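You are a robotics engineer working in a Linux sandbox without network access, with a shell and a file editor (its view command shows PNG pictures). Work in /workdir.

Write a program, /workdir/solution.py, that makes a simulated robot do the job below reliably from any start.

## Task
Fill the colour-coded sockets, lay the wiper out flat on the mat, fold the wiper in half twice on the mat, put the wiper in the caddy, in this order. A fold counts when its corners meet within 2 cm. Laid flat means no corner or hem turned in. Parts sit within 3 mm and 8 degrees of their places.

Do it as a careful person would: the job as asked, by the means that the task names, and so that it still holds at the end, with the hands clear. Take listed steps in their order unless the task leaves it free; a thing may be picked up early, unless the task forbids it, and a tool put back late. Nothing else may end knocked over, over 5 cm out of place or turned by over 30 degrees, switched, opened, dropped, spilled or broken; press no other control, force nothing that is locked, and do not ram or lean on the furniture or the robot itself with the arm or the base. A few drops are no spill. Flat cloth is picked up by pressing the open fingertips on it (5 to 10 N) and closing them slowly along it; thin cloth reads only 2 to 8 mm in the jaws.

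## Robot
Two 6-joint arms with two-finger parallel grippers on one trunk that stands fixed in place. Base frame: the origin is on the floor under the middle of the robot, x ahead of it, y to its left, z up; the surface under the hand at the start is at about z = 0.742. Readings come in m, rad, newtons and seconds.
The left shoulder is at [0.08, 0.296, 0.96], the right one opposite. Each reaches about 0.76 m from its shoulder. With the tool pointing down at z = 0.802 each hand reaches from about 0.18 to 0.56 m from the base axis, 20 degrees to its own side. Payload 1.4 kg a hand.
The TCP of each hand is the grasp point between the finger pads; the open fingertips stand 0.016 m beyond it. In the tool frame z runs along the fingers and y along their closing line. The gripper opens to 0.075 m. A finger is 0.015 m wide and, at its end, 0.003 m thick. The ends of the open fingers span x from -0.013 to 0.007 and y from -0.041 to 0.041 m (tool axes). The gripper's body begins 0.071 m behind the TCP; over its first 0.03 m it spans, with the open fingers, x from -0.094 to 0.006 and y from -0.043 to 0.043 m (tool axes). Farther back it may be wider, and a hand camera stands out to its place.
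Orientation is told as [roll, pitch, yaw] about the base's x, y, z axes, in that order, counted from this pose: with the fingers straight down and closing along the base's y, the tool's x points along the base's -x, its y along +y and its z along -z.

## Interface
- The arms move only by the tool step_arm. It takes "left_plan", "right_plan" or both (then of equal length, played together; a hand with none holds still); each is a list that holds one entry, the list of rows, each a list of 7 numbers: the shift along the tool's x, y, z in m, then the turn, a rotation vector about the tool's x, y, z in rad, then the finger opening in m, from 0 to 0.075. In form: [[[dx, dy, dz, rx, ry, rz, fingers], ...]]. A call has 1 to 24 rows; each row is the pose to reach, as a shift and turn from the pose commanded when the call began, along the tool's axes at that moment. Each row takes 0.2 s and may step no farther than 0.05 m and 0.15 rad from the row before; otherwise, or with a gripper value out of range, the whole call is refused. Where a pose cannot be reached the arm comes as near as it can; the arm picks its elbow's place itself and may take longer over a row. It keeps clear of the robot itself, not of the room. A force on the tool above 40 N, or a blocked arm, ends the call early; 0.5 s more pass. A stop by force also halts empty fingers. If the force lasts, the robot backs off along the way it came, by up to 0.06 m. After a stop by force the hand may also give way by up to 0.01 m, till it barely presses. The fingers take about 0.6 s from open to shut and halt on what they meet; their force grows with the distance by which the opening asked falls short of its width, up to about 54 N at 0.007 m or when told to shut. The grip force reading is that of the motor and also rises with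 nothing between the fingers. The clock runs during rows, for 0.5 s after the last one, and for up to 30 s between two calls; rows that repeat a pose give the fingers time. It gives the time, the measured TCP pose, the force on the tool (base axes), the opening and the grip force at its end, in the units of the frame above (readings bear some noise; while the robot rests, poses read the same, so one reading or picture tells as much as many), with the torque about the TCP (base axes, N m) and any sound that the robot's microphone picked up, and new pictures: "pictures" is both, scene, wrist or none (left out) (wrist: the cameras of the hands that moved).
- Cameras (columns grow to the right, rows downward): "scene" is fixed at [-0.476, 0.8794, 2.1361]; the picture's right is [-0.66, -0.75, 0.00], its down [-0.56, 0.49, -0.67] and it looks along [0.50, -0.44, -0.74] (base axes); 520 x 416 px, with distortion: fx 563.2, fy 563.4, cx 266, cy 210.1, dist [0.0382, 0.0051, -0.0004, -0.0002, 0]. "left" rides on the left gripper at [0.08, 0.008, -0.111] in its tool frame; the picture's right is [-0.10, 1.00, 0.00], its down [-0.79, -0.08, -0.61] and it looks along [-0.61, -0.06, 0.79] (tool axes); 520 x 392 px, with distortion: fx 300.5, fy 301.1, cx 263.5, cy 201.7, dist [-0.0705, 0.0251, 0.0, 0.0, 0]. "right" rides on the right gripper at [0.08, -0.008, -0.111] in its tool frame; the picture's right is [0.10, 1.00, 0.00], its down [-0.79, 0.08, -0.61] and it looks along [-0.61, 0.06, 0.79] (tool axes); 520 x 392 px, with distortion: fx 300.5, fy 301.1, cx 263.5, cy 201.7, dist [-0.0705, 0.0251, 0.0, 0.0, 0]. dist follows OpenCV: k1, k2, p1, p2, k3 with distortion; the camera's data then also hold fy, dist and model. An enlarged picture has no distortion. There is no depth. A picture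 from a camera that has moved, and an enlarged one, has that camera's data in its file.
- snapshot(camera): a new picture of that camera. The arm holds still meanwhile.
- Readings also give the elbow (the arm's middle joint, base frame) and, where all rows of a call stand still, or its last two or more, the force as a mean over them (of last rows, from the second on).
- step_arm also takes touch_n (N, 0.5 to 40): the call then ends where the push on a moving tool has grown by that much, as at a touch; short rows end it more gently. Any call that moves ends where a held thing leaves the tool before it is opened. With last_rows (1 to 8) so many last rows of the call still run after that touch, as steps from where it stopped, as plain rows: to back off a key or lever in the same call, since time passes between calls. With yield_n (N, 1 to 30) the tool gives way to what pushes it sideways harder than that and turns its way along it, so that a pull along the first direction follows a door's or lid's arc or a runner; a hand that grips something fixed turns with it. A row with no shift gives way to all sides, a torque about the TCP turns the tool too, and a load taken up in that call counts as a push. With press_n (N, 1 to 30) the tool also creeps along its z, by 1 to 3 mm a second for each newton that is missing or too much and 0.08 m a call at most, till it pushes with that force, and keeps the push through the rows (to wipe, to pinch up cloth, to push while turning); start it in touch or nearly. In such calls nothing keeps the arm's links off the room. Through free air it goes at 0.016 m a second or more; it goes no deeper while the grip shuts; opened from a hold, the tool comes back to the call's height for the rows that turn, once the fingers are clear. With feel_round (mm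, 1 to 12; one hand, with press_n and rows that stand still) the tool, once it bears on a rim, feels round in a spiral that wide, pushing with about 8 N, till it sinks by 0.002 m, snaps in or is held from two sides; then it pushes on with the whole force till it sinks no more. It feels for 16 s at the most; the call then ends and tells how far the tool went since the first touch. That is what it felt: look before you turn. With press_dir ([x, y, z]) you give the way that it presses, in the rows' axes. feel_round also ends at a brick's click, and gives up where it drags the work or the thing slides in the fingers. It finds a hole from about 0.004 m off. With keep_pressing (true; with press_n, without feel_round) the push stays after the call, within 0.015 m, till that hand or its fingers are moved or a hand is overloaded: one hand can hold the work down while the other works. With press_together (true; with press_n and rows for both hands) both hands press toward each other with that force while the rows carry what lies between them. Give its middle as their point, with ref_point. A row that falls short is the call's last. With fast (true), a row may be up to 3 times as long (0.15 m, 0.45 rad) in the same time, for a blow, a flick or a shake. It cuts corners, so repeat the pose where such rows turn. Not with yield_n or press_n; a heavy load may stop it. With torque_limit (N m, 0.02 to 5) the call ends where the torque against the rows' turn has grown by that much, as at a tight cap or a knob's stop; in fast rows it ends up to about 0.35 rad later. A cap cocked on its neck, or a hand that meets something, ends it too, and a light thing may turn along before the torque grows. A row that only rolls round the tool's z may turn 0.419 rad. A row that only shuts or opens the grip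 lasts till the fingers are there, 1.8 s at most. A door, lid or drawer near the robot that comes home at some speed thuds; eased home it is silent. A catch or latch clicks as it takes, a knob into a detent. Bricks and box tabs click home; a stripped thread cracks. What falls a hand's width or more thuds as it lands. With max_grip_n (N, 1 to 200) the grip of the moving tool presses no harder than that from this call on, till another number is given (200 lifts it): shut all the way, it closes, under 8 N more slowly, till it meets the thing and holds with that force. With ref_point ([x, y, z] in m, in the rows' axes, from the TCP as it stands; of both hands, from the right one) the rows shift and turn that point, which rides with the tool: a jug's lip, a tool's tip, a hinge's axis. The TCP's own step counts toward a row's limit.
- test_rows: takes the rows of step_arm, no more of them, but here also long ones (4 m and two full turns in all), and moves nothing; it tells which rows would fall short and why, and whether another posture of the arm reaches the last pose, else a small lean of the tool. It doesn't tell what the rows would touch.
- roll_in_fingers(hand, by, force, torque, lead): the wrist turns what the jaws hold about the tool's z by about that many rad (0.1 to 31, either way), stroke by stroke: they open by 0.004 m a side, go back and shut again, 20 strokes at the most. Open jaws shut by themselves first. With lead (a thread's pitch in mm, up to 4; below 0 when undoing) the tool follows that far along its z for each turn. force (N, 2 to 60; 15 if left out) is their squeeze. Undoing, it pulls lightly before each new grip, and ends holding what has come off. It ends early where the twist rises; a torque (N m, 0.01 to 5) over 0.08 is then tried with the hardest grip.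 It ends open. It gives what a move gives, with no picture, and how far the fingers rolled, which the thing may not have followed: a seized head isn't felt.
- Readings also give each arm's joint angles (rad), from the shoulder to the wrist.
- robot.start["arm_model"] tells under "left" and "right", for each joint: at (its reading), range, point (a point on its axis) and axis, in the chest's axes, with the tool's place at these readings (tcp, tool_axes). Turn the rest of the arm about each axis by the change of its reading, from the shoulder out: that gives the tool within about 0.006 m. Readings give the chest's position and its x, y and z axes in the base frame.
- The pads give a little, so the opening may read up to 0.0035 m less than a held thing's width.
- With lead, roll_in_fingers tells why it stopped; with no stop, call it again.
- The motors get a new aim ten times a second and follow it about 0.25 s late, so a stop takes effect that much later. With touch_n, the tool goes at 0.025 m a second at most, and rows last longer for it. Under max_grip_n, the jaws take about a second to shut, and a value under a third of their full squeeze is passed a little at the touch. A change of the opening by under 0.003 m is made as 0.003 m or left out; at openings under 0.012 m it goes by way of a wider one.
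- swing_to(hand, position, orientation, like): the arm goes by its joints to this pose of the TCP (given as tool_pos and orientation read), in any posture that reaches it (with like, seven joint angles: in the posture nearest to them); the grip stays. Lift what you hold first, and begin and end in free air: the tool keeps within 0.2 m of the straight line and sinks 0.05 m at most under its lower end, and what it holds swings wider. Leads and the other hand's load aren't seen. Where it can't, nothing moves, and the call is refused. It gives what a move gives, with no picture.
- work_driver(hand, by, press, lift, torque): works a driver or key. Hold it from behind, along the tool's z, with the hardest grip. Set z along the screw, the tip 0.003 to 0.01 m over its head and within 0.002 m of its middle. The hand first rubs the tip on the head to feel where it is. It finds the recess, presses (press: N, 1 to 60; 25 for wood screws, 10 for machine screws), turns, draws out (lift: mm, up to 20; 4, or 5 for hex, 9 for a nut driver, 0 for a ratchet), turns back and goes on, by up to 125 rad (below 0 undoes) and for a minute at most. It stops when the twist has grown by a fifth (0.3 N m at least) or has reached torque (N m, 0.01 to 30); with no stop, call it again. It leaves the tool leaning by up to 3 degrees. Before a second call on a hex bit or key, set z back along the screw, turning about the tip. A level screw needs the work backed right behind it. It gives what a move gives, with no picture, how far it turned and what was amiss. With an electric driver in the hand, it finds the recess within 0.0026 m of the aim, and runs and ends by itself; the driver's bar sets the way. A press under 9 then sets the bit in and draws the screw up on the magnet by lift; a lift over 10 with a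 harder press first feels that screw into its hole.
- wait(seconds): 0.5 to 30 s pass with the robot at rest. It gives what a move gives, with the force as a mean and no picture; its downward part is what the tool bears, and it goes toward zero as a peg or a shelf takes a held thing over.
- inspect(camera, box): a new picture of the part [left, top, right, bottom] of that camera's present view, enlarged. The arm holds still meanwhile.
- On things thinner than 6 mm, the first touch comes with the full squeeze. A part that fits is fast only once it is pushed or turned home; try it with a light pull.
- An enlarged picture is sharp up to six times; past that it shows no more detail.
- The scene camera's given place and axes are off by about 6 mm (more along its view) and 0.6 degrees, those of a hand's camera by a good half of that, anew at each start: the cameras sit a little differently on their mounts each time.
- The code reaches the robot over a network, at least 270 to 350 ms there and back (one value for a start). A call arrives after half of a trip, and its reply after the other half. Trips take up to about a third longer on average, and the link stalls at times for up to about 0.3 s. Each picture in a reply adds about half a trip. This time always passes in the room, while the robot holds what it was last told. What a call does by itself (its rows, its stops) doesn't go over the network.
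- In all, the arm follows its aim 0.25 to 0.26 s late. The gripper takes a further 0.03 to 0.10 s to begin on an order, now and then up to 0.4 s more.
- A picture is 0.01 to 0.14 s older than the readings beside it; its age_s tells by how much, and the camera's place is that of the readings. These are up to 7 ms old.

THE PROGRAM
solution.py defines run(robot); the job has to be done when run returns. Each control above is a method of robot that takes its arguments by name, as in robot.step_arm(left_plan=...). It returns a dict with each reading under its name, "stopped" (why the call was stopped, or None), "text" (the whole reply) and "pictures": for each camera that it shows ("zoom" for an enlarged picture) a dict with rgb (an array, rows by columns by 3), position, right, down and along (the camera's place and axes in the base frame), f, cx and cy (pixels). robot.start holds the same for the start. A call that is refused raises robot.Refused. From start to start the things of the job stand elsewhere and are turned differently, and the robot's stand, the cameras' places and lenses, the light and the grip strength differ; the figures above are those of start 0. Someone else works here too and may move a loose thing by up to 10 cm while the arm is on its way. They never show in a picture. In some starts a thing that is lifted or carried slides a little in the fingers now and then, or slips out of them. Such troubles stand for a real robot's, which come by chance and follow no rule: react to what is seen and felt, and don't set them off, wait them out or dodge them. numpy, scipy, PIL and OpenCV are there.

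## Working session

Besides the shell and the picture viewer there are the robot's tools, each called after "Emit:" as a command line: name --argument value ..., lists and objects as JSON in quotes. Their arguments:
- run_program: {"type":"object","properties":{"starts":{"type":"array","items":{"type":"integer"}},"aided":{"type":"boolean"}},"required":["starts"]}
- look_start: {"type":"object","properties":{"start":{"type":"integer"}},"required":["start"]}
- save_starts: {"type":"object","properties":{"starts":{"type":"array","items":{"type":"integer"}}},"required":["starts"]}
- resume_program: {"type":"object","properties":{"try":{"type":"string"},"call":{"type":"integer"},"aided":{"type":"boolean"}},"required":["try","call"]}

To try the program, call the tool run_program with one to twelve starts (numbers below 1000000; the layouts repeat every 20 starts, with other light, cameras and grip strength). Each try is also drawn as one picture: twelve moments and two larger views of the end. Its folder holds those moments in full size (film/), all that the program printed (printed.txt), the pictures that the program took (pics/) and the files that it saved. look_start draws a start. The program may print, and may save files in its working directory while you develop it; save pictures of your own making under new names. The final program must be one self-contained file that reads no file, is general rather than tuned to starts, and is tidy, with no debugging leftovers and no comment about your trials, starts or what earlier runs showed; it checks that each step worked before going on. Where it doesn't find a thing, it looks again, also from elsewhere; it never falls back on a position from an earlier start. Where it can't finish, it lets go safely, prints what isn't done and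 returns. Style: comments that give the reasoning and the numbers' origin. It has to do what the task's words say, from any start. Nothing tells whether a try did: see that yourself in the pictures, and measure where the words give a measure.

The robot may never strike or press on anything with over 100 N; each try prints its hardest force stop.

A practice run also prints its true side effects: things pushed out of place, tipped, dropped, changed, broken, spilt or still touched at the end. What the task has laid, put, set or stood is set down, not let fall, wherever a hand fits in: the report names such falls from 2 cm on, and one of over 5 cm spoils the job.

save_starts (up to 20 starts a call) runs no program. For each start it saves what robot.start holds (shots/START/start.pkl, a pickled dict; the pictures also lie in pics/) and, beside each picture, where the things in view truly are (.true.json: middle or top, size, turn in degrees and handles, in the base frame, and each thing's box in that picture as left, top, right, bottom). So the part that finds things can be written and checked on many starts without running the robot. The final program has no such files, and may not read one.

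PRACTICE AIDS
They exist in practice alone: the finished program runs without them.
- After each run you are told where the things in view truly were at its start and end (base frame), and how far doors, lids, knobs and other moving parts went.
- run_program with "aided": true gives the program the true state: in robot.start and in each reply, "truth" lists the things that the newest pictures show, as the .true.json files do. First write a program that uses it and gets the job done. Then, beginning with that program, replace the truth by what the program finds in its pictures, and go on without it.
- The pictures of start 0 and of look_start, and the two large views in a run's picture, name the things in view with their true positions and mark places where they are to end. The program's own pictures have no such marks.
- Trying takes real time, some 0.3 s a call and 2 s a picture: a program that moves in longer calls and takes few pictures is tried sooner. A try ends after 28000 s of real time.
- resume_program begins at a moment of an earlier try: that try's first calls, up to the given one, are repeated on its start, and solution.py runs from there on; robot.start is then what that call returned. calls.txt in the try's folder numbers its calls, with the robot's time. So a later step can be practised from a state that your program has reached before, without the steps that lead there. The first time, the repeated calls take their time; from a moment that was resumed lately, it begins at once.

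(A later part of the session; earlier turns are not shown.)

```bash
cd /workdir && wc -l src/*.py && cat src/65_folding.py
```

```text
   170 src/10_geometry.py
    96 src/15_vision.py
   371 src/20_arm.py
   199 src/30_mat.py
   263 src/50_parts.py
   362 src/55_kitting.py
   123 src/60_wiper.py
   577 src/65_folding.py
    23 src/90_run.py
  2184 total


# ---------------------------------------------------------------------------------------------
# Steps 2 to 4: the wiper is laid out, folded twice and put away
# ---------------------------------------------------------------------------------------------

# Least widths in the fingers.  Empty they read 0, and each layer of cloth adds about 1 mm.
TWO_LAYERS, THREE_LAYERS, FOUR_LAYERS = 0.0012, 0.0028, 0.0035
OVER_RIM = STRIP_Z + 0.032      # held any lower, the drooping packet pushes the caddy along


def touching(xy, R):
    """Where the fingertips rest on cloth; a leaning tip meets it with its edge, 7 mm off its line."""
    return at(xy, MAT_Z + 0.001 + 0.007 * abs(R[2, 0]))


def facing_in(ahead, side, lean=0.0):
    """Axes of a hand that faces the other one and closes along `ahead`; leaning that way, it reaches farther.

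    Tilted by 0.45, the two grippers' bodies stay 3 cm apart when their tips are 13 cm apart.
    """
    return turn(-lean * at(across(ahead), 0)) @ tool(angle_of(-side * across(ahead)), 0.45)


def polyline(corners, steps):
    """Rows along straight pieces between corners, no entry changing by more than its step."""
    corners = np.array(corners, float)
    return [row for a, b in zip(corners, corners[1:])
            for row in np.linspace(a, b, int(np.max(np.abs(b - a) / steps)) + 2)[1:]]


class Folding:
    def __init__(self, rig, kitting):
        self.rig, self.kitting = rig, kitting
        self.near_edge, self.right_edge = rig.mat - MAT_HALF
        self.place = rig.mat + [-0.03, -0.33]       # where the wiper is expected
        self.ahead = np.array([1.0, 0.0])           # about the direction of its long side as it lay flat
        self.z = HEM_Z                              # the height of its outline
        self.smoothed = self.askew = False          # the packet's hem has been flattened; it fell short
        self.caddy_seen = False                     # since the packet was last moved toward it
        self.mishaps = 0                            # moves in a row that have gone wrong
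        self.nudges = 0                             # slides of the packet on the caddy

    # -- Looking

    def view(self, arm, target):
        """A picture with the target in the part of it that the fingers leave free; after a mishap, from elsewhere."""
        yaw, height = arm.outward(target) + (0, -0.3, 0.5)[self.mishaps % 3], 0.96 - 0.02 * (self.mishaps % 3)
        for tilt in np.arange(-0.1, 0.7, 0.1):
            R = tool(yaw, tilt)
            p = at(target + target - arm.camera_at(at(target, height), R).on_plane([260, 120], MAT_Z), height)
            while p[0] < 0.25:      # keeps the camera off the robot's own deck
                p[0] += 0.01
            if arm.ease(p, R) > 0.03:
                self.rig.fly({arm: (p, R, OPEN)}, hold=1)
                return [self.rig.look(arm)]
        return []

    def survey(self):
        """Finds the wiper, and looks from more places until its whole hem has been seen."""
        arm, z = self.rig.left if self.place[1] > self.rig.mat[1] + 0.15 else self.rig.right, self.z
        self.clear_for(arm)
        cameras = self.view(arm, self.place)
        search = [self.place + shift for shift in ([0, -0.2], [0.15, 0], [0, 0.2], [-0.15, 0])] + [self.rig.mat]
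        for _ in range(8):
            outline = Outline(cameras, self.place, z) if cameras else None
            if outline and outline.found:
                self.place = outline.centre
                if len(outline.unseen) < 4:
                    break
                # The next view is aimed where most of the hem is still hidden.
                target = outline.unseen[(dist(outline.unseen[:, None], outline.unseen) < 0.1).sum(1).argmax()]
            elif search:
                target = search.pop(0)
            cameras += self.view(arm, target)
        if not (outline and outline.found):
            raise Unfinished("the wiper is nowhere to be seen")
        self.ahead = outline.facing(self.ahead).ahead
        return outline

    def clear_for(self, arm):
        other = self.rig.right if arm is self.rig.left else self.rig.left
        if other.pose[0][1] * other.side < 0.4:
            park(self.rig, other)

    # -- Touching

    def hover(self, spots, opening, outline):
        """Goes above {arm: (place, axes)}, and checks from there that the wiper is still as the outline has it."""
        self.rig.fly({arm: (at(xy, MAT_Z + 0.06), R, opening) for arm, (xy, R) in spots.items()}, hold=1)
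        cameras = [self.rig.look(arm) for arm in spots]
        if not all(outline.agrees(camera) for camera in cameras):
            raise Unfinished("the wiper is no longer where it was")
        return cameras

    def press(self, spots, opening, force):
        """Sets open fingertips down at {arm: (place, axes)}; returns the places commanded."""
        self.rig.fly({arm: (touching(xy, R) + 0.012 * UP, R, opening) for arm, (xy, R) in spots.items()}, pace=0.015)
        aims = {arm: touching(xy + 0.7 * (xy - arm.pose[0][:2]), R) for arm, (xy, R) in spots.items()}
        self.go({arm: [(aims[arm], R, opening, force * share) for share in (0, 0.3, 0.6, 1, 1)]
                 for arm, (_, R) in spots.items()})
        return aims

    def go(self, paths):
        stopped = self.rig.follow(paths)
        if stopped:
            raise Unfinished(f"a move with the wiper was cut short: {stopped}")

    def pinch(self, spots, opening, force, sound, shift=(0, 0)):
        """Presses on the wiper and closes slowly along it, while the hands move by `shift`.

        Unless each hand's hold is then `sound`, the fingers smooth the cloth out again.
        """
        aims = self.press(spots, opening, force)

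        def paths(rows):
            return {arm: [(aims[arm] + at(shift, 0) * (1 - gap / opening), R, gap, force * share) for gap, share in rows]
                    for arm, (_, R) in spots.items()}

        for _ in range(4):
            # A pleat that buckles between the fingers can be taken for a lost hold, which ends the call.
            gap = min(arm.width for arm in spots)
            if not self.rig.follow(paths([(gap, 1)] + polyline([(gap, 1), (0, 1)], 0.0045) + [(0, 1)] * 3)):
                break
        if not all([sound(arm) for arm in spots]):
            self.rig.follow(paths(polyline([(0, 1), (opening, 1), (opening, 0)], [0.0045, 0.5])))
            raise Unfinished("the fingers didn't catch a clean pleat")
        self.go(paths([(0, 0.5), (0, 0)]))

    def even_pleat(self, arm):
        """Whether the hem lies flat on both sides of the shut fingers; a fingertip can ruck up a second pleat."""
        p, R = arm.pose
        steps = plane_grid([0, 0.025], [0.04, 0.02], 0.001)
        red = red_on_plane([self.rig.look(arm)], at(p[:2] + steps @ unit(R[:2, [1, 0]].T), HEM_Z))[1]
        hem = (red * steps[..., 1]).max(1)[np.abs(steps[:, 0, 0]) > 0.012]
        return arm.width > TWO_LAYERS and np.ptp(hem) < 0.009

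    def check_hold(self, arms):
        for arm in arms:
            if arm.width < TWO_LAYERS:
                raise Unfinished(f"the {arm.name} hand has no hold on the wiper")

    def rise(self, *arms):
        self.rig.withdraw(arms, 0.8, pace=0.015)

    def tilt_for(self, arm, spots, turns):
        """The yaws and the least tilt with which a hand follows these spots on the mat and turns."""
        yaws = turns + np.mean([arm.outward(xy) for xy in spots] - turns)
        some = np.linspace(0, len(spots) - 1, 4).astype(int)
        return yaws, max(arm.least_tilt([at(spots[i], MAT_Z), at(spots[i], MAT_Z + 0.06)], yaws[i]) for i in some)

    def drag(self, arm, outline, spots, yaws, tilt, opening):
        """Slides the wiper under open fingertips, which go through the spots and yaws.

        They hold it better than the mat does, so it follows them like a card.
        """
        start = {arm: (spots[0], tool(yaws[0], tilt))}
        self.hover(start, opening, outline)
        self.press(start, opening, 3)
        R = tool(yaws[-1], tilt)
        self.go({arm: [(touching(xy, R), tool(yaw, tilt), opening, 3) for xy, yaw in zip(spots, yaws)]})
        # Friction leaves the soft arm about 8 mm behind.
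        end = touching(2 * spots[-1] - arm.pose[0][:2], R)
        self.go({arm: [(end, R, opening, 3)] * 2 + [(touching(spots[-1], R), R, opening, 0)]})
        self.rise(arm)
        self.place = spots[-1] + turned(outline.centre - spots[0], yaws[-1] - yaws[0])
        self.ahead = turned(outline.ahead, yaws[-1] - yaws[0])

    def slide(self, outline, offset, stations):
        """Slides the folded wiper, held at an offset from its centre, through (x, y, turn) stations."""
        stations = [(*outline.centre, 0)] + stations
        rows = np.array(stations[:1] + polyline(stations, [0.015, 0.015, 0.08]))
        spots = rows[:, :2] + turned(offset, rows[:, 2])
        self.drag(self.rig.right, outline, spots, *self.tilt_for(self.rig.right, spots, rows[:, 2]), OPEN)

    def tow(self, outline, goal, angle):
        """Draws the flat wiper to a goal and turns it by an angle.

        One layer buckles if it is pushed or twisted.  So it is held far to the front, at a spot
        behind which it swings by the angle of its own accord, as a trailer does.
        """
        holds = plane_grid([0, 0], outline.size / 2 - 0.026, 0.01).reshape(-1, 2) @ [outline.ahead, outline.left]
        travels = goal + turned(holds, angle) - outline.centre - holds
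        shares = np.linspace(0, 1, int(dist(travels, 0).max() / 0.015) + 3)
        spots, turns = outline.centre + holds + shares[:, None, None] * travels, np.zeros((len(shares), len(holds)))
        for i in range(1, len(shares)):
            # 0.008 m2 stands for the wiper's size; it comes from summing the friction over its area.
            levers = (across(turned(holds, turns[i - 1])) * travels).sum(1) * shares[1]
            turns[i] = turns[i - 1] + levers / (0.008 + dist(holds, 0) ** 2)
        # A pressing fingertip can catch on the mat's edge, so a hold ends before it would cross that.
        inside = (MAT_HALF - np.abs(spots - self.rig.mat)).min(-1)
        free = (inside * np.sign(inside[0]) > 0.019) & (spots[..., 0] > self.near_edge + 0.02)
        ends = np.cumprod(free & (dist(spots, self.rig.right.foot) < 0.61), 0).sum(0) - 1
        lead, length = (holds * unit(travels)).sum(1), dist(travels, 0) * shares[ends]
        cost = np.abs(angle - turns[ends, np.arange(len(ends))]) - 8 * lead * length + 20 * np.maximum(0.03 - lead, 0)
        usable = np.nonzero((ends > 0) & (length > 0.015))[0]
        for i in usable[np.argsort(cost[usable])][:60:3]:
            way = spots[:ends[i] + 1, i]
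            yaws, tilt = self.tilt_for(self.rig.right, way, turns[:ends[i] + 1, i])
            if tilt < 0.7:
                return self.drag(self.rig.right, outline, way, yaws, tilt, 0.016)
        raise Unfinished("the wiper is out of reach")

    # -- Step 2: flat on the mat

    def lay_out(self, outline):
        """One move toward the flat wiper's place on the mat; says whether it is there already.

        A hem that meets the mat's 2 mm step head on is turned under.  So one corner is lifted over
        the step, and the hem then climbs it slantwise, starting from that corner.
        """
        mat = self.rig.mat
        # At x = 0.48 both hands reach it well and have room to lay the first fold toward the robot.
        goal = np.array([np.clip(0.48, mat[0] - 0.04, mat[0] + 0.04), mat[1] - 0.03])
        angle, onto = angle_of(outline.ahead), outline.corners[[0, 3], 1] - self.right_edge
        if dist(outline.centre, goal) < 0.025 and abs(angle) < 0.15:
            return True
        # The far corner leads if it is the nearer to the mat, unless it would have to be lifted out of reach.
        end = 1 if angle > 0 and (onto[1] > 0.004 or mat[0] < 0.5) else -1

        def slanted(least, x, pick, depth):
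            """Tows until the hem slants by `least`, with the corner that `pick` picks so deep on the mat."""
            slant = end * max(end * angle, least) - angle
            offsets = turned(outline.corners - outline.centre, slant)
            self.tow(outline, np.array([max(x, self.near_edge + 0.02 - offsets[:, 0].min()),
                                        self.right_edge + depth - pick(offsets[[0, 3], 1])]), slant)

        # Drawn by its near corner, the wiper swings toward the table's edge; by its far one, out of reach.
        x = self.near_edge + 0.21 if end > 0 else goal[0]
        if onto.min() > 0.01:
            self.tow(outline, goal, -angle)
        elif onto.max() > 0.06:         # there is room for the fingers on the mat
            slanted(max(abs(angle), 0.3) + 0.1, outline.centre[0], min, 0.04)
        elif onto.max() > 0.004:
            slanted(0.3, outline.centre[0], max, 0.095)
        elif onto.max() < -0.06 or end * angle < 0.05 or end * (outline.centre[0] - x) > 0.04:
            slanted(0.15, x, max, -0.025)
        else:
            self.lift_corner(outline, end, 0.07 - onto.max())
        return False

    def stretch(self, outline):
        """Draws a pleat out of the unfolded wiper, by one end of the side that has lost most length."""
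        arm, ends, options = self.rig.right, np.roll(outline.corners, -1, 0), []
        lost = WIPER[[1, 0, 1, 0]] - dist(outline.corners, ends)
        a, b = outline.corners[lost.argmax()], ends[lost.argmax()]
        for end, way in ((a, unit(a - b)), (b, unit(b - a))):
            spots = end + 0.03 * across(unit(b - a)) + np.linspace(-0.04, lost.max() - 0.02, 7)[:, None] * way
            yaws, tilt = self.tilt_for(arm, spots, np.zeros(len(spots)))
            inside = (MAT_HALF - np.abs(spots - self.rig.mat)).min(1)
            options.append((min((inside * np.sign(inside[0])).min(), 0.04) - 0.1 * tilt, spots, yaws, tilt))
        self.drag(arm, outline, *max(options, key=lambda option: option[0])[1:], 0.016)

    def lift_corner(self, outline, end, by):
        """Pinches up the near (-1) or far (1) left corner, and lays it down again farther to the left."""
        arm, left, yaw = self.rig.right, outline.left, angle_of(outline.ahead)
        corner, inset = outline.corners[3 * (end > 0)], 0.022 * end * outline.ahead + 0.027 * left
        swing = 2.5 * end * by      # rad a metre: see tow
        R = tool(yaw, max(arm.least_tilt([at(corner - inset + [0, k * by], MAT_Z + z) for z in (0, 0.06)], yaw + k * swing)
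                          for k in (0, 1)))
        camera, = self.hover({arm: (corner - inset, R)}, 0.04, outline)
        xy = corner_seen(camera, corner, unit(inset)) - inset
        self.pinch({arm: (xy, R)}, 0.04, 7, lambda arm: arm.width > TWO_LAYERS, -0.02 * left)
        start = xy - 0.02 * left
< truncated lines 276-319 >
...lf.near_edge + 0.015) + WIPER[1] / 2, self.rig.mat[1]])
        angle = np.pi / 2 - angle_of(outline.ahead)
        if dist(outline.centre, goal) < 0.014 and abs(angle) < 0.1:
            return True
        # While it turns, its corners are to stay on the mat.
        pivot = np.maximum(goal, self.rig.mat - MAT_HALF + 0.175)
        stations = [(*pivot, 0), (*pivot, angle)] if abs(angle) > 0.3 else []
        self.slide(outline, np.zeros(2), stations + [(*goal, angle)])
        return False

    def fold_second(self, outline):
        """Carries the strip's near end over onto its far end."""
        rig, ahead, left = self.rig, -outline.left, outline.ahead
        near, far = outline.corners[[3, 0]].mean(0), outline.corners[[2, 1]]
        opening = 0.04      # of the fingers; as much cloth goes into the pleat, and comes out of it again

        def hands(middle, left):
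            return {arm: middle + arm.side * (outline.size[0] / 2 - 0.021) * left for arm in rig.arms}

        def poses(middle, left, height, lean, gap):
            return {arm: (at(xy, MAT_Z + height), facing_in(-across(left), arm.side, lean), gap)
                    for arm, xy in hands(middle, left).items()}

        def swing(shares, end, end_left, lean):
            """An arch 7.5 cm high, well within the 10 cm of cloth between the fingers and the fold."""
            path = [poses(start + k * (end - start), unit(left + k * (end_left - left)),
                          0.006 + 0.008 * k + 0.15 * np.sqrt(k - k * k), lean * k, 0) for k in shares]
            self.go({arm: [row[arm] for row in path] for arm in rig.arms})
            self.check_hold(rig.arms)

        # The inner fingers pin the strip and the outer ones, from 5 mm beyond it, push its hem toward
        # them: so both layers buckle.
        start = near + (opening - 0.005) * ahead
        holds = {arm: (xy, facing_in(ahead, arm.side, 0.05))
                 for arm, xy in hands(start - opening / 2 * ahead, left).items()}
        self.hover(holds, opening, outline)
        self.pinch(holds, opening, 8, lambda arm: arm.width > THREE_LAYERS, opening / 2 * ahead)
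        shares = (1 - np.cos(np.linspace(0, np.pi, 25)[1:])) / 2
        swing(shares[:11], far.mean(0) - opening * ahead, left, 0)

        # Pinching draws the far end a centimetre or two out of place, so it is measured again from half way.
        far = np.array([corner_seen(rig.look(arm), xy, unit(ahead + arm.side * left)) for arm, xy in zip(rig.arms, far)])
        end_left = unit(far[0] - far[1])
        ahead = -across(end_left)
        end = far.mean(0) - opening * ahead
        swing(shares[11:], end, end_left, self.lean_for(hands(end, end_left), ahead, 0.012))

        # The hem stands up between the fingers.  The near one stays in front of it while they open, and
        # then passes on above it, so that it springs out flat.
        lean = self.lean_for(hands(end + 0.036 * ahead, end_left), ahead, 0.04)
        for shift, height in (0.002, 0.016), (0.013, 0.028):
            middle = at(end + shift * ahead, height) + 0.045 / 2 * at(np.cos(lean) * ahead, np.sin(lean))
            rig.fly(poses(middle[:2], end_left, middle[2], lean, 0.045), pace=0.005)
        rig.fly(poses(end, end_left, 0.13, lean, None))
        self.place, self.z, self.smoothed = end - 0.015 * ahead, PACKET_Z, False

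    def turn_packet(self, outline):
        """Turns the packet so that its last fold faces the tray; says whether it does already."""
        angle = wrap(self.kitting.caddy.yaw - angle_of(outline.ahead))
        if abs(angle) < 0.3:
            return True
        self.slide(outline, np.zeros(2), [(*outline.centre, angle)])
        return False

    def spread(self, pin, outline, tilt, stages):
        """Pins the packet with one fingertip, while the other works toward its hems in (opening, roll, force) stages."""
        arm, left, yaw = self.rig.right, outline.left, angle_of(outline.ahead)
        first, roll, force = stages[0]
        middle, R = pin - first / 2 * left, tool(yaw, tilt, roll)
        self.rig.fly({arm: (at(middle, MAT_Z + 0.035), R, first)})
        aim = self.press({arm: (middle, R)}, first, force)[arm] + 0.003 * UP
        self.go({arm: [(aim - at((gap - first) / 2 * left, roll * gap / 2), tool(yaw, tilt, roll), gap, force)
                       for gap, roll, force in polyline(stages, [0.004, 0.05, 1.5])]})
        self.rig.withdraw([arm], MAT_Z + 0.035, pace=0.015)

    def flatten_hem(self, outline):
        """Takes out what the pinch leaves in the upper layers: at times a ruck, and always a kink 15 mm from the hem.

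        The ruck is brushed out to the hem.  The kink, pressed flat, springs back to 45 degrees, so it is bent
        the other way: one fingertip holds the hem down and draws it toward the other, which raises a small arch.
        """
        arm, left, yaw = self.rig.right, outline.left, angle_of(outline.ahead)
        for hem in outline.corners[2] - 0.016 * outline.ahead, outline.corners[1] + 0.016 * outline.ahead:
            tilt = arm.least_tilt([at(hem + 0.07 * left, z) for z in (MAT_Z, MAT_Z + 0.06)], yaw, roll=-0.15)
            above = {arm: (hem, tool(yaw, tilt))}
            self.hover(above, 0.012, outline)
            for _ in range(3):
                # These rolls keep the brushing finger 3 mm above the pinning one, just touching the top layer.
                self.spread(hem + OPEN * left, outline, tilt,
                            [(0.012, -0.15, 4), (0.03, -0.1, 4), (OPEN, -0.05, 4), (OPEN, -0.05, 4), (OPEN, -0.05, 0)])
                top = top_hem_seen(*self.hover(above, 0.012, outline), hem, left)
                if dist(top, hem) < 0.014:
                    break
            self.askew |= dist(top, hem) > 0.024    # the task's 2 cm, and 4 mm that a raised hem gains when laid flat
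            self.spread(top + 0.033 * left, outline, tilt,
                        [(0.012, -0.15, 4), (0.034, -0.15, 4), (0.034, 0, 4), (0.034, 0, 4), (0.023, 0, 4),
                         (0.023, 0, 4), (0.034, 0, 4), (0.034, 0, 0)])
        self.rise(arm)

    # -- Step 4: into the caddy

    def tray_plan(self):
        """How far along the tray the packet is to lie, and the hand's tilts on the mat and in the tray.

        A tilted hand reaches farther, but its camera then hangs low over the parts in their sockets.
        """
        arm, caddy, options = self.rig.left, self.kitting.caddy, []
        for along in np.arange(0.13, 0.195, 0.01):      # the packet then has a centimetre to spare at each end
            def tilt(aside, least):
                return arm.least_tilt([at(caddy.place([along, aside]), z) for z in (TRAY_Z, OVER_RIM)], caddy.yaw, least)

            first = tilt(-0.135, 0)
            last = tilt(0.075, tilt(-0.05, max(first - 0.2, 0)))    # a greater change would twist the packet
            room = min(hand_room(at(caddy.place([along, aside]), z), tool(caddy.yaw, last), 0.03, self.kitting.things())
                       for aside, z in ((-0.05, OVER_RIM), (0, STRIP_Z + 0.01), (0.04, TRAY_Z + 0.01), (0.07, TRAY_Z + 0.006)))
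            options.append((min(room, 0.02) - 0.1 * first - 0.1 * abs(along - 0.15), along, first, last))
        return max(options)[1:]

    def line_up(self, outline):
        """Slides the packet abreast of the tray, with room for a leaning hand; says whether it is there already."""
        caddy = self.kitting.caddy
        goal, angle = caddy.place([self.tray_plan()[0], -0.355]), wrap(caddy.yaw - angle_of(outline.ahead))
        if np.all(np.abs(caddy.local(outline.centre) - caddy.local(goal)) < [0.015, 0.02]) and abs(angle) < 0.12:
            return True
        self.slide(outline, -0.025 * outline.ahead, [(*goal, angle)])
        return False

    def scoop(self, outline):
        """Takes the packet by its last fold, while the other hand keeps it from sliding away.

        The fold is a loop whose tip stands 7 mm off the mat.  One finger slides under it like a
        spatula and the other comes down on it, so that no layer is shifted against another.
        """
        rig, arm, left, yaw = self.rig, self.rig.left, outline.left, angle_of(outline.ahead)
        fold = outline.corners[[0, 3]].mean(0)
        # Rolled by 0.9, the gripper's body just clears the mat.  For more reach it comes in slantwise, not
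        # tilted: a raised corner of the fingertip would dent the loop instead of passing under it.
        slant = arm.least_lean([at(fold - 0.035 * left, z) for z in (MAT_Z, OVER_RIM)],
                               lambda slant: tool(yaw + slant, 0, -0.9))
        R = tool(yaw + slant, 0, -0.9)
        self.clear_for(arm)
        camera, = self.hover({arm: (fold + 0.02 * left, R)}, 0.028, outline)
        edge = edge_seen(camera, fold, left)
        spot = edge - 0.105 * left
        leaning_away = tool(yaw, rig.right.least_tilt([at(spot, z) for z in (MAT_Z, 0.8)], yaw, roll=0.3), 0.3)
        rig.fly({rig.right: (at(spot - 0.03 * left, 0.81), leaning_away, 0.012)})
        self.press({rig.right: (spot, leaning_away)}, 0.012, 4)

        def pose(gap, under, lag):
            """The hand with its lower fingertip so far under the fold, 1.5 mm off the mat: in touch it would dig in."""
            return touching(edge - under * left, R) + 0.002 * UP - gap / 2 * R[:, 1] + lag, R, gap

        lag = np.zeros(3)
        for height in (0.008, 0.001):
            rig.fly({arm: pose(0.028, -0.01, lag + height * UP)}, pace=0.012)
            lag += 0.7 * (pose(0.028, -0.01, height * UP)[0] - arm.pose[0])
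        # If only the outer loop is caught, the layers would be drawn apart; the fingers then go in deeper.
        last = 0.028, -0.01
        for under in (0.018, 0.028, 0.034):
            rows = polyline([last, (0.028, last[1]), (0.028, under), (0, under + 0.008)], [0.0045, 0.004])
            self.go({arm: [pose(gap, depth, lag) for gap, depth in rows + rows[-1:] * 3]})
            if arm.width > FOUR_LAYERS:
                break
            last = rows[-1]
        self.rise(rig.right)
        self.check_hold([arm])

    def put_away(self, outline):
        """Draws the packet by its last fold over the tray's rim, and lays it down inside."""
        rig, arm, caddy = self.rig, self.rig.left, self.kitting.caddy
        along, first, last = self.tray_plan()
        self.scoop(outline)

        def clear(p, R, gap):
            """The pose, raised until the hand keeps off the parts."""
            while hand_room(p, R, gap, self.kitting.things()) < 0.008:
                p = p + 0.002 * UP
            return p, R, gap

        def inside(aside, z, tilt):
            return at(caddy.place([along, aside]), z), tool(caddy.yaw, tilt)

        poses = [(at(arm.pose[0], MAT_Z + 0.008), arm.pose[1]), inside(-0.135, OVER_RIM, first),
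                 inside(-0.05, OVER_RIM, last), inside(0.055, TRAY_Z + 0.01, last)]
        self.caddy_seen = False
        self.go({arm: [clear(*pose, 0) for pose in glide(poses, 0.012)]})
        self.check_hold([arm])
        # The inner finger stays where it is, and the outer one stops short of the wall.
        rig.move({arm: clear(*inside(0.065, TRAY_Z + 0.01, last), 0.024)}, pace=0.006, hold=2)
        self.rise(arm)
        self.place = caddy.place([along, 0])

    def settle(self, outline):
        """Slides a packet that lies across the rim on into the tray or, if it is mostly outside, back."""
        caddy = self.kitting.caddy
        self.nudges += 1
        if self.nudges > 4:
            raise Unfinished("the wiper won't lie within the tray")
        along, first, last = self.tray_plan()
        here, aside = caddy.local(outline.centre)
        # It is held 4 cm off its middle, away from the rim, and no nearer to the parts than when it is put in.
        hold, goal, tilt = (0.04, 0.04, last) if aside > -0.1 else (-0.04, -0.25, first)
        rows = [(max(here, along), min(aside + hold, 0.06), 0),
                (along + max(along - here, 0), goal, wrap(caddy.yaw - angle_of(outline.ahead)))]
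        rows = np.array(rows[:1] + polyline(rows, [0.015, 0.015, 0.08]))
        spots, yaws = caddy.place(rows[:, :2]), caddy.yaw + rows[:, 2] - rows[-1, 2] / 2
        tilt = self.rig.left.least_tilt([at(xy, MAT_Z + z) for xy in spots[[0, -1]] for z in (0, 0.06)], caddy.yaw, tilt)
        self.drag(self.rig.left, outline, spots, yaws, tilt, 0.02)

    # -- The order of the work

    def recover(self):
        """After a mishap: lowers what is still held, lets go of it and gets the hands clear."""
        rig = self.rig
        for arm in rig.arms:
            p, R = arm.pose
            if arm.gap < 0.005 and arm.width > 0.001:
                rig.move({arm: (at(p, min(p[2], self.kitting.floor_at(p) + 0.012)), R, 0)}, pace=0.012)
        rig.grip({arm: max(arm.width, 0.03) for arm in rig.arms}, rows=4)
        self.rise(*rig.arms)
        rig.withdraw(rig.arms, 0.87)

    def advance(self):
        """Looks how far the work has got, and makes the next move; says whether it is all done."""
        outline, caddy = self.survey(), self.kitting.caddy
        folds = outline.folds()
        if self.smoothed and not self.caddy_seen:
            self.kitting.run()      # makes sure of the parts again, and finds where the caddy now stands
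            self.caddy_seen = True
        on_caddy = self.smoothed and caddy.within(CADDY_BOX, outline.corners).any()
        if on_caddy and not caddy.within(TRAY_BOX, outline.corners, 0.003).all():
            self.settle(outline)
        elif folds is None and outline.area > 0.75 * WIPER.prod():
            self.stretch(outline)
        elif folds is None:
            raise Unfinished("the wiper lies neither flat nor evenly folded")
        elif folds == 0:
            if self.lay_out(outline):
                self.fold_first(outline)
        elif folds == 1:
            if self.turn_strip(outline):
                self.fold_second(outline)
        elif on_caddy:
            return True
        elif not self.smoothed:
            if self.turn_packet(outline):
                self.flatten_hem(outline)
                self.smoothed = True
        elif self.line_up(outline):
            self.put_away(outline)
        return False

    def run(self):
        """Lays the wiper out, folds it twice and puts it away; without mishaps that takes about 12 moves."""
        for _ in range(30):
            try:
                if self.mishaps:
                    self.recover()
                if self.advance():
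                    break
                self.mishaps = 0
            except Unfinished as mishap:
                self.mishaps += 1
                if self.mishaps > 5:
                    raise
                print(f"trying again: {mishap}")
        else:
            raise Unfinished("the wiper's moves don't lead to the goal")
        if self.askew:
            raise Unfinished("it is in the caddy, but its corners were seen more than 2 cm apart")
```

```bash
cd /workdir && cat x12.py && cat cdev.py && cat c2.py && cat mk.sh && cat src/90_run.py
```

```text
P={}
def tipzoom(rig,arm,half=80):
    if P.get('pics'):
        u,v=arm.camera_at(np.zeros(3),np.eye(3)).pixel(np.zeros(3)); return rig.look(arm,[u-half,v-0.85*half,u+half,v+0.65*half])
def rel(self,tag):
    W,t=truth(self.rig); o=self._o
    D=np.c_[(W[[2,3,0],:2]-W[1,:2])@np.c_[o.left,o.ahead],W[[2,3,0],2]-W[1,2]]*1e3
    print(tag,'w%.1f'%(self.rig.left.width*1e3),'b%.0f'%((W[1,:2]-self._W0[1,:2])@o.left*1e3),'|'.join(','.join(f'{v:.0f}' for v in r) for r in D),'hz%.0f'%((W[1,2]-MAT_Z)*1e3),'top%.0f'%((t['top_z']-MAT_Z)*1e3),'max%.0f'%(dist(W[:,None],W).max()*1e3),end='; ')
def spread2(self, arm, pin, outline, tilt, stages):
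        left, yaw = outline.left, angle_of(outline.ahead)
        first, roll, force = stages[0]
        middle, R = pin - first / 2 * left, tool(yaw, tilt, roll)
        self.rig.fly({arm: (at(middle, MAT_Z + 0.045), R, first)})
        aim = self.press({arm: (middle, R)}, first, force)[arm] + 0.003 * UP
        self.go({arm: [(aim - at(((gap - first) / 2 + min(gap-first,P.get('lead',0.007))) * left, roll * gap / 2), tool(yaw, tilt, roll), gap, force)
                       for gap, roll, force in polyline(stages, [0.004, 0.05, 1.5])]})
        self.rig.withdraw([arm], MAT_Z + 0.045, pace=0.015)
def put_away(self, outline):
    rig, arm, caddy = self.rig, self.rig.left, self.kitting.caddy
    self._o=outline; self._W0=truth(rig)[0]; rel(self,'before')
    along, first, last = self.tray_plan()
    pin=P.get('pin',40)*1e-3; F=P.get('F',6); r0,r1=P.get('roll',(-0.12,-0.12)); opening=pin+P.get('gap',7)*1e-3
    left, yaw = outline.left, angle_of(outline.ahead)
    fold = outline.corners[[0, 3]].mean(0)+P.get('off',0)*outline.ahead
    tilt = arm.least_tilt([at(fold - 0.03 * left, MAT_Z + z) for z in (0, 0.06)], yaw, first, 0)
    first=last=tilt
    self.clear_for(arm)
    camera, = self.hover({arm: (fold, tool(yaw,tilt))}, opening, outline)
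    edge = edge_seen(camera, fold, left); R=tool(yaw,tilt,r0)
    middle=edge-(pin-opening/2)*left
    rig.fly({arm:(at(middle,MAT_Z+0.035),R,opening)})
    aim=self.press({arm:(middle,R)},opening,F)[arm]+0.003*UP
    def pose(gap,roll):
        R=tool(yaw,tilt,roll); return aim+at(-opening/2*left,-r0*opening/2)+gap/2*R[:,1],R,gap,F
    tipzoom(rig,arm)
    rows=[(g,max(r0*opening/max(g,1e-3),r1)) for g in np.linspace(opening,0,int(opening/.004)+1)[1:]]; rows+=rows[-1:]*3
    for part in ([rows[:4],rows[4:7],rows[7:]] if P.get('pics') else [rows]):
        st=rig.follow({arm:[pose(*r) for r in part]}); tipzoom(rig,arm)
        if st: print(st)
    print('tilt%.2f'%tilt,end=' '); rel(self,'shut')
    def clear(p, R, gap):
        while hand_room(p, R, gap, self.kitting.things()) < 0.008:
            p = p + 0.002 * UP
        return p, R, gap
    def inside(aside, z, tilt, roll=0):
        return at(caddy.place([along+P.get('off',0), aside]), z), tool(caddy.yaw, tilt+P.get('dt',0), roll)
    rc=P.get('rc',0); end=P.get('end',0.08)-pin; H=OVER_RIM+P.get('H',0)
    poses = [(at(arm.pose[0], MAT_Z + 0.012), arm.pose[1]), inside(-0.135, H, first,rc),
             inside(-0.05, H, last,rc), inside(end, TRAY_Z + 0.008, last)]
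    self.caddy_seen = False
    if 'way' in P:
        poses=poses[:1]+[inside(a*1e-3,MAT_Z+z*1e-3,arm.least_tilt([inside(a*1e-3,MAT_Z+z*1e-3,0)[0]],caddy.yaw,last,r),r) for a,z,r in P['way']]+[inside(end, TRAY_Z + 0.008, max(last,P.get('tl',0)),P.get('re',0))]
    for k in range(len(poses)-1) if P.get('side') else ():
        self.go({arm: [clear(*pose, 0) for pose in glide(poses[k:k+2], 0.012)]}); rel(self,str(k))
        peek(rig,arm.pose[0]-[0,0.03,0.03],0.13)
    if not P.get('side'): self.go({arm: [clear(*pose, 0) for pose in glide(poses, 0.012)]})
    g=min(opening,0.04)
    rig.move({arm: clear(*inside(end+g/2, TRAY_Z + 0.008, last), g)}, pace=0.003, hold=2); tipzoom(rig,arm)
    self.rise(arm)
    self.place = caddy.place([along, 0]); o=self._o=self.survey(); rel(self,'END'); print('turn%.0f'%np.degrees(angle_of(o.ahead)-yaw),(caddy.local(o.centre)*1e3).round(),'first%.2f last%.2f'%(first,last),'cad%.0f'%(dist(self._c0,rig.robot.truth['caddy']['centre'][:2])*1e3))
    for X,a,d,g in P.get('fix',()):
        hem=o.corners[[1,2]].mean(0)+a*1e-3*o.ahead; yaw=angle_of(o.ahead)
        spots=hem+np.linspace(d,d-X,4)[:,None]*1e-3*o.left
        tilt=arm.least_tilt([at(xy,MAT_Z+z) for xy in spots[[0,-1]] for z in (0,.06)],yaw,last)
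        self.drag(arm,o,spots,[yaw]*4,tilt,g*1e-3); rel(self,'fix')
    for a,d in P.get('iron',()):
        yaw=angle_of(o.ahead); pin=o.corners[3]-a*1e-3*o.ahead-d*1e-3*o.left
        tilt=arm.least_tilt([at(pin-k*o.left,MAT_Z+z) for k in (0,.04) for z in (0,.06)],yaw,last)
        spread2(self,arm,pin,o,tilt,[(0.012, -0.15, 4), (0.03, -0.1, 4), (OPEN, -0.05, 4), (OPEN, -0.05, 4), (OPEN, -0.05, 0)]); rel(self,'iron')
    if P.get('iron'): self.rise(arm); self.survey()
    if P.get('fix') or P.get('iron'): peek(rig,at(o.centre,0.75),0.13)
    raise SystemExit('')
def experiment(tap):
    global VERBOSE; VERBOSE=0
    rig=begin(tap); P.update(eval(open('/workdir/tmp/vars').read())[variant()]); print(P); Folding.put_away=put_away
    rig.fold._c0=np.array(tap.truth['caddy']['centre'][:2])
    try:
        f=rig.fold
        if P.get('H180'):
            for k in range(2):
                o=f.survey(); f.slide(o,np.zeros(2),[(*rig.mat,0),(*rig.mat,-np.pi/2)]); f.ahead=f.ahead
            f.ahead=-f.ahead
        def line_up(self, outline):
            caddy = self.kitting.caddy
            goal, angle = caddy.place([self.tray_plan()[0], P.get('y',-0.355)]), wrap(caddy.yaw - angle_of(outline.ahead))
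            if np.all(np.abs(caddy.local(outline.centre) - caddy.local(goal)) < [0.015, 0.02]) and abs(angle) < 0.12:
                return True
            self.slide(outline, -0.025 * outline.ahead, [(*goal, angle)])
            return False
        Folding.line_up=line_up
        if P.get('E90'):
            o=f.survey(); g=rig.kit.caddy.place([f.tray_plan()[0],P['y']]); m=(o.centre+g)/2
            f.slide(o,np.zeros(2),[(*m,0),(*m,-np.pi/2),(*g,-np.pi/2)]); f.ahead=np.array([1.,0]); f.place=g
            for k in range(3):
                o=f.survey()
                if f.line_up(o): f.put_away(o)
        for k in range(4): f.advance()
        print('no put_away')
    except (SystemExit,Unfinished) as e: print(e)
def truth(rig):
    rig.robot.inspect(camera='scene',box=[0,0,520,416]); t=rig.robot.truth['wiper']; W=np.array(t['own_corners']); W[:,:2]+=offset(rig); return W,t
def now(rig): return max(o.get('time_s',0) for _,_,o in rig.robot.log)
def rep(rig,tag,o=None):
    W,t=truth(rig); s=f"{rig.robot.base+len(rig.robot.log)-1} {tag} t{now(rig):.0f} "+str(np.round((W-[0,0,MAT_Z])*1000).astype(int).tolist()).replace(' ','')+f" top{(t['top_z']-MAT_Z)*1e3:.0f} w{rig.left.width*1e3:.1f},{rig.right.width*1e3:.1f}"
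    if o is not None:
        f,m=o.flaw(); s+=f" | size{(o.size*1e3).round().astype(int)} flaw{f*1e3:.0f} {(m*1e3).round().astype(int)} err{(dist(W[:,None,:2],o.corners).min(1)*1e3).round().astype(int)} uns{len(o.unseen)} folds{o.folds()}"
    open('trace.txt','a').write(s+'\n')
    if VERBOSE: print(s)
    return W
SUM=[]
LAST=[np.zeros((3,3))]
def _mark(self,tag,o=None):
    if tag=='z':
        if P.get('pics'): a=self.rig.left; u,v=a.camera_at(*a.pose).pixel(a.pose[0]); self.rig.look(a,[u-100,v-70,u+100,v+80])
        return
    if tag=='zz':
        for a in self.rig.arms if P.get('pics2') else (): u,v=a.camera_at(*a.pose).pixel(a.pose[0]); self.rig.look(a,[u-110,v-60,u+110,v+105])
        return
    if tag[:4]=='even' and not VERBOSE: SUM.append(tag); return
    W=rep(self.rig,tag,o); d=np.sort(dist(W[:,None],W).ravel())*1e3; top=(self.rig.robot.truth['wiper']['top_z']-MAT_Z)*1e3
    if o is not None:
        k=o.folds(); s=f'F{top:.0f}' if k==0 else f'S{d[6]:.0f}' if k==1 else f'P{d[-1]:.0f}' if k==2 else '?'
        if k==2:
            D=np.c_[(W[[2,3,0],:2]-W[1,:2])@np.c_[-o.left,o.ahead],W[[2,3,0],2]-W[1,2]]*1e3
            if np.abs(D-LAST[0]).max()>2.5: LAST[0]=D; s+='('+'|'.join(','.join(f'{v:.0f}' for v in r) for r in D)+')'
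        SUM.append(s)
    elif tag[:3] in('in ','eve'): SUM.append(tag)
    if tag=='p2' and not getattr(self,'_p2',0): snaps(self.rig)
    if tag=='p2': self._p2=1-getattr(self,'_p2',0)
    if SNAPS and o is None: snaps(self.rig)
Folding.mark=_mark
def snaps(rig):
    for a in rig.arms: rig.look(a)
VERBOSE=1; SNAPS=0
Outline.z=PACKET_Z
_pa=Folding.put_away
def _put(self,o):
    c0=np.array(self.rig.robot.truth['caddy']['centre'][:2])
    try: _pa(self,o)
    finally: truth(self.rig); SUM.append(f"cad{dist(c0,self.rig.robot.truth['caddy']['centre'][:2])*1e3:.0f}")
Folding.put_away=_put
Arm.casts=[]

Folding.mishaps=Folding.nudges=0; Folding.askew=False
def _after(name,f):
    g=getattr(Folding,name)
    def h(self,*a,**k):
        r=g(self,*a,**k); f(self,r,*a); return r
    setattr(Folding,name,h)
_after('survey',lambda s,r: s.mark('seen',r))
_after('pinch',lambda s,r,*a: (SUM.append('[%.1f,%.1f]'%(s.rig.left.width*1e3,s.rig.right.width*1e3)),s.mark('pinched')))
_after('scoop',lambda s,r,o: (SUM.append('sc[%.1f,%.0f]'%(s.rig.left.width*1e3,(o.corners[[0,3]].mean(0)-s.rig.left.pose[0][:2])@o.left*1e3)),s.mark('scooped')))
_after('spread',lambda s,r,pin,o,t,st: s.mark('ironed' if len(st)==5 else 'flattened'))
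_ths=top_hem_seen
def top_hem_seen(c,near,inward):
    r=_ths(c,near,inward); _CAMS[-1]['ref']=r,inward; SUM.append('h%.0f'%((r-near)@inward*1e3)); return r
VERBOSE=0
def startno(): return int(os.getcwd().split('start')[-1])
_adv=Folding.advance
def _advance(self):
    checkpoint(self.rig,'wiper'); return _adv(self)
Folding.advance=_advance
def experiment(tap):
    rig=begin(tap); r,l=rig.right,rig.left; tag=rig.tag
    try:
        if tag=='start': calibrate(rig); checkpoint(rig,'cal'); tag='cal'
        if tag=='cal':
            K=rig.kit=Kitting(rig); K.run(); park(rig,l); rig.fold=Folding(rig,K)
        rig.fold.run(); park(rig,l,r)
    except (SystemExit,Unfinished) as e: print('FAILED',e)
    finally: print(*SUM)
VAR=[dict()]
#!/bin/bash
# mk.sh exp.py... -> solution.py with the dev harness ; lib.py for offline use
cat src/[1-8]*.py > lib.py
cat lib.py dev.py "$@" > solution.py
python3 -m py_compile solution.py


# ---------------------------------------------------------------------------------------------
# The job
# ---------------------------------------------------------------------------------------------

def run(robot):
    rig = Rig(robot)
    work = kitting = Kitting(rig)
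    undone = "filling the sockets, and all that is to be done with the wiper"
    try:
        calibrate(rig)
        kitting.run()
        park(rig, rig.left)
        work, undone = Folding(rig, kitting), "getting the wiper, folded twice, into the caddy"
        work.run()
        print("done: the parts are in their sockets and the folded wiper is in the caddy")
    except Exception as reason:     # whatever has gone wrong, the hands must still let go and get clear
        print(f"not done: {undone} ({reason})")
        with suppress(Unfinished):
            work.recover()
    with suppress(Unfinished):
        park(rig, *rig.arms)
```

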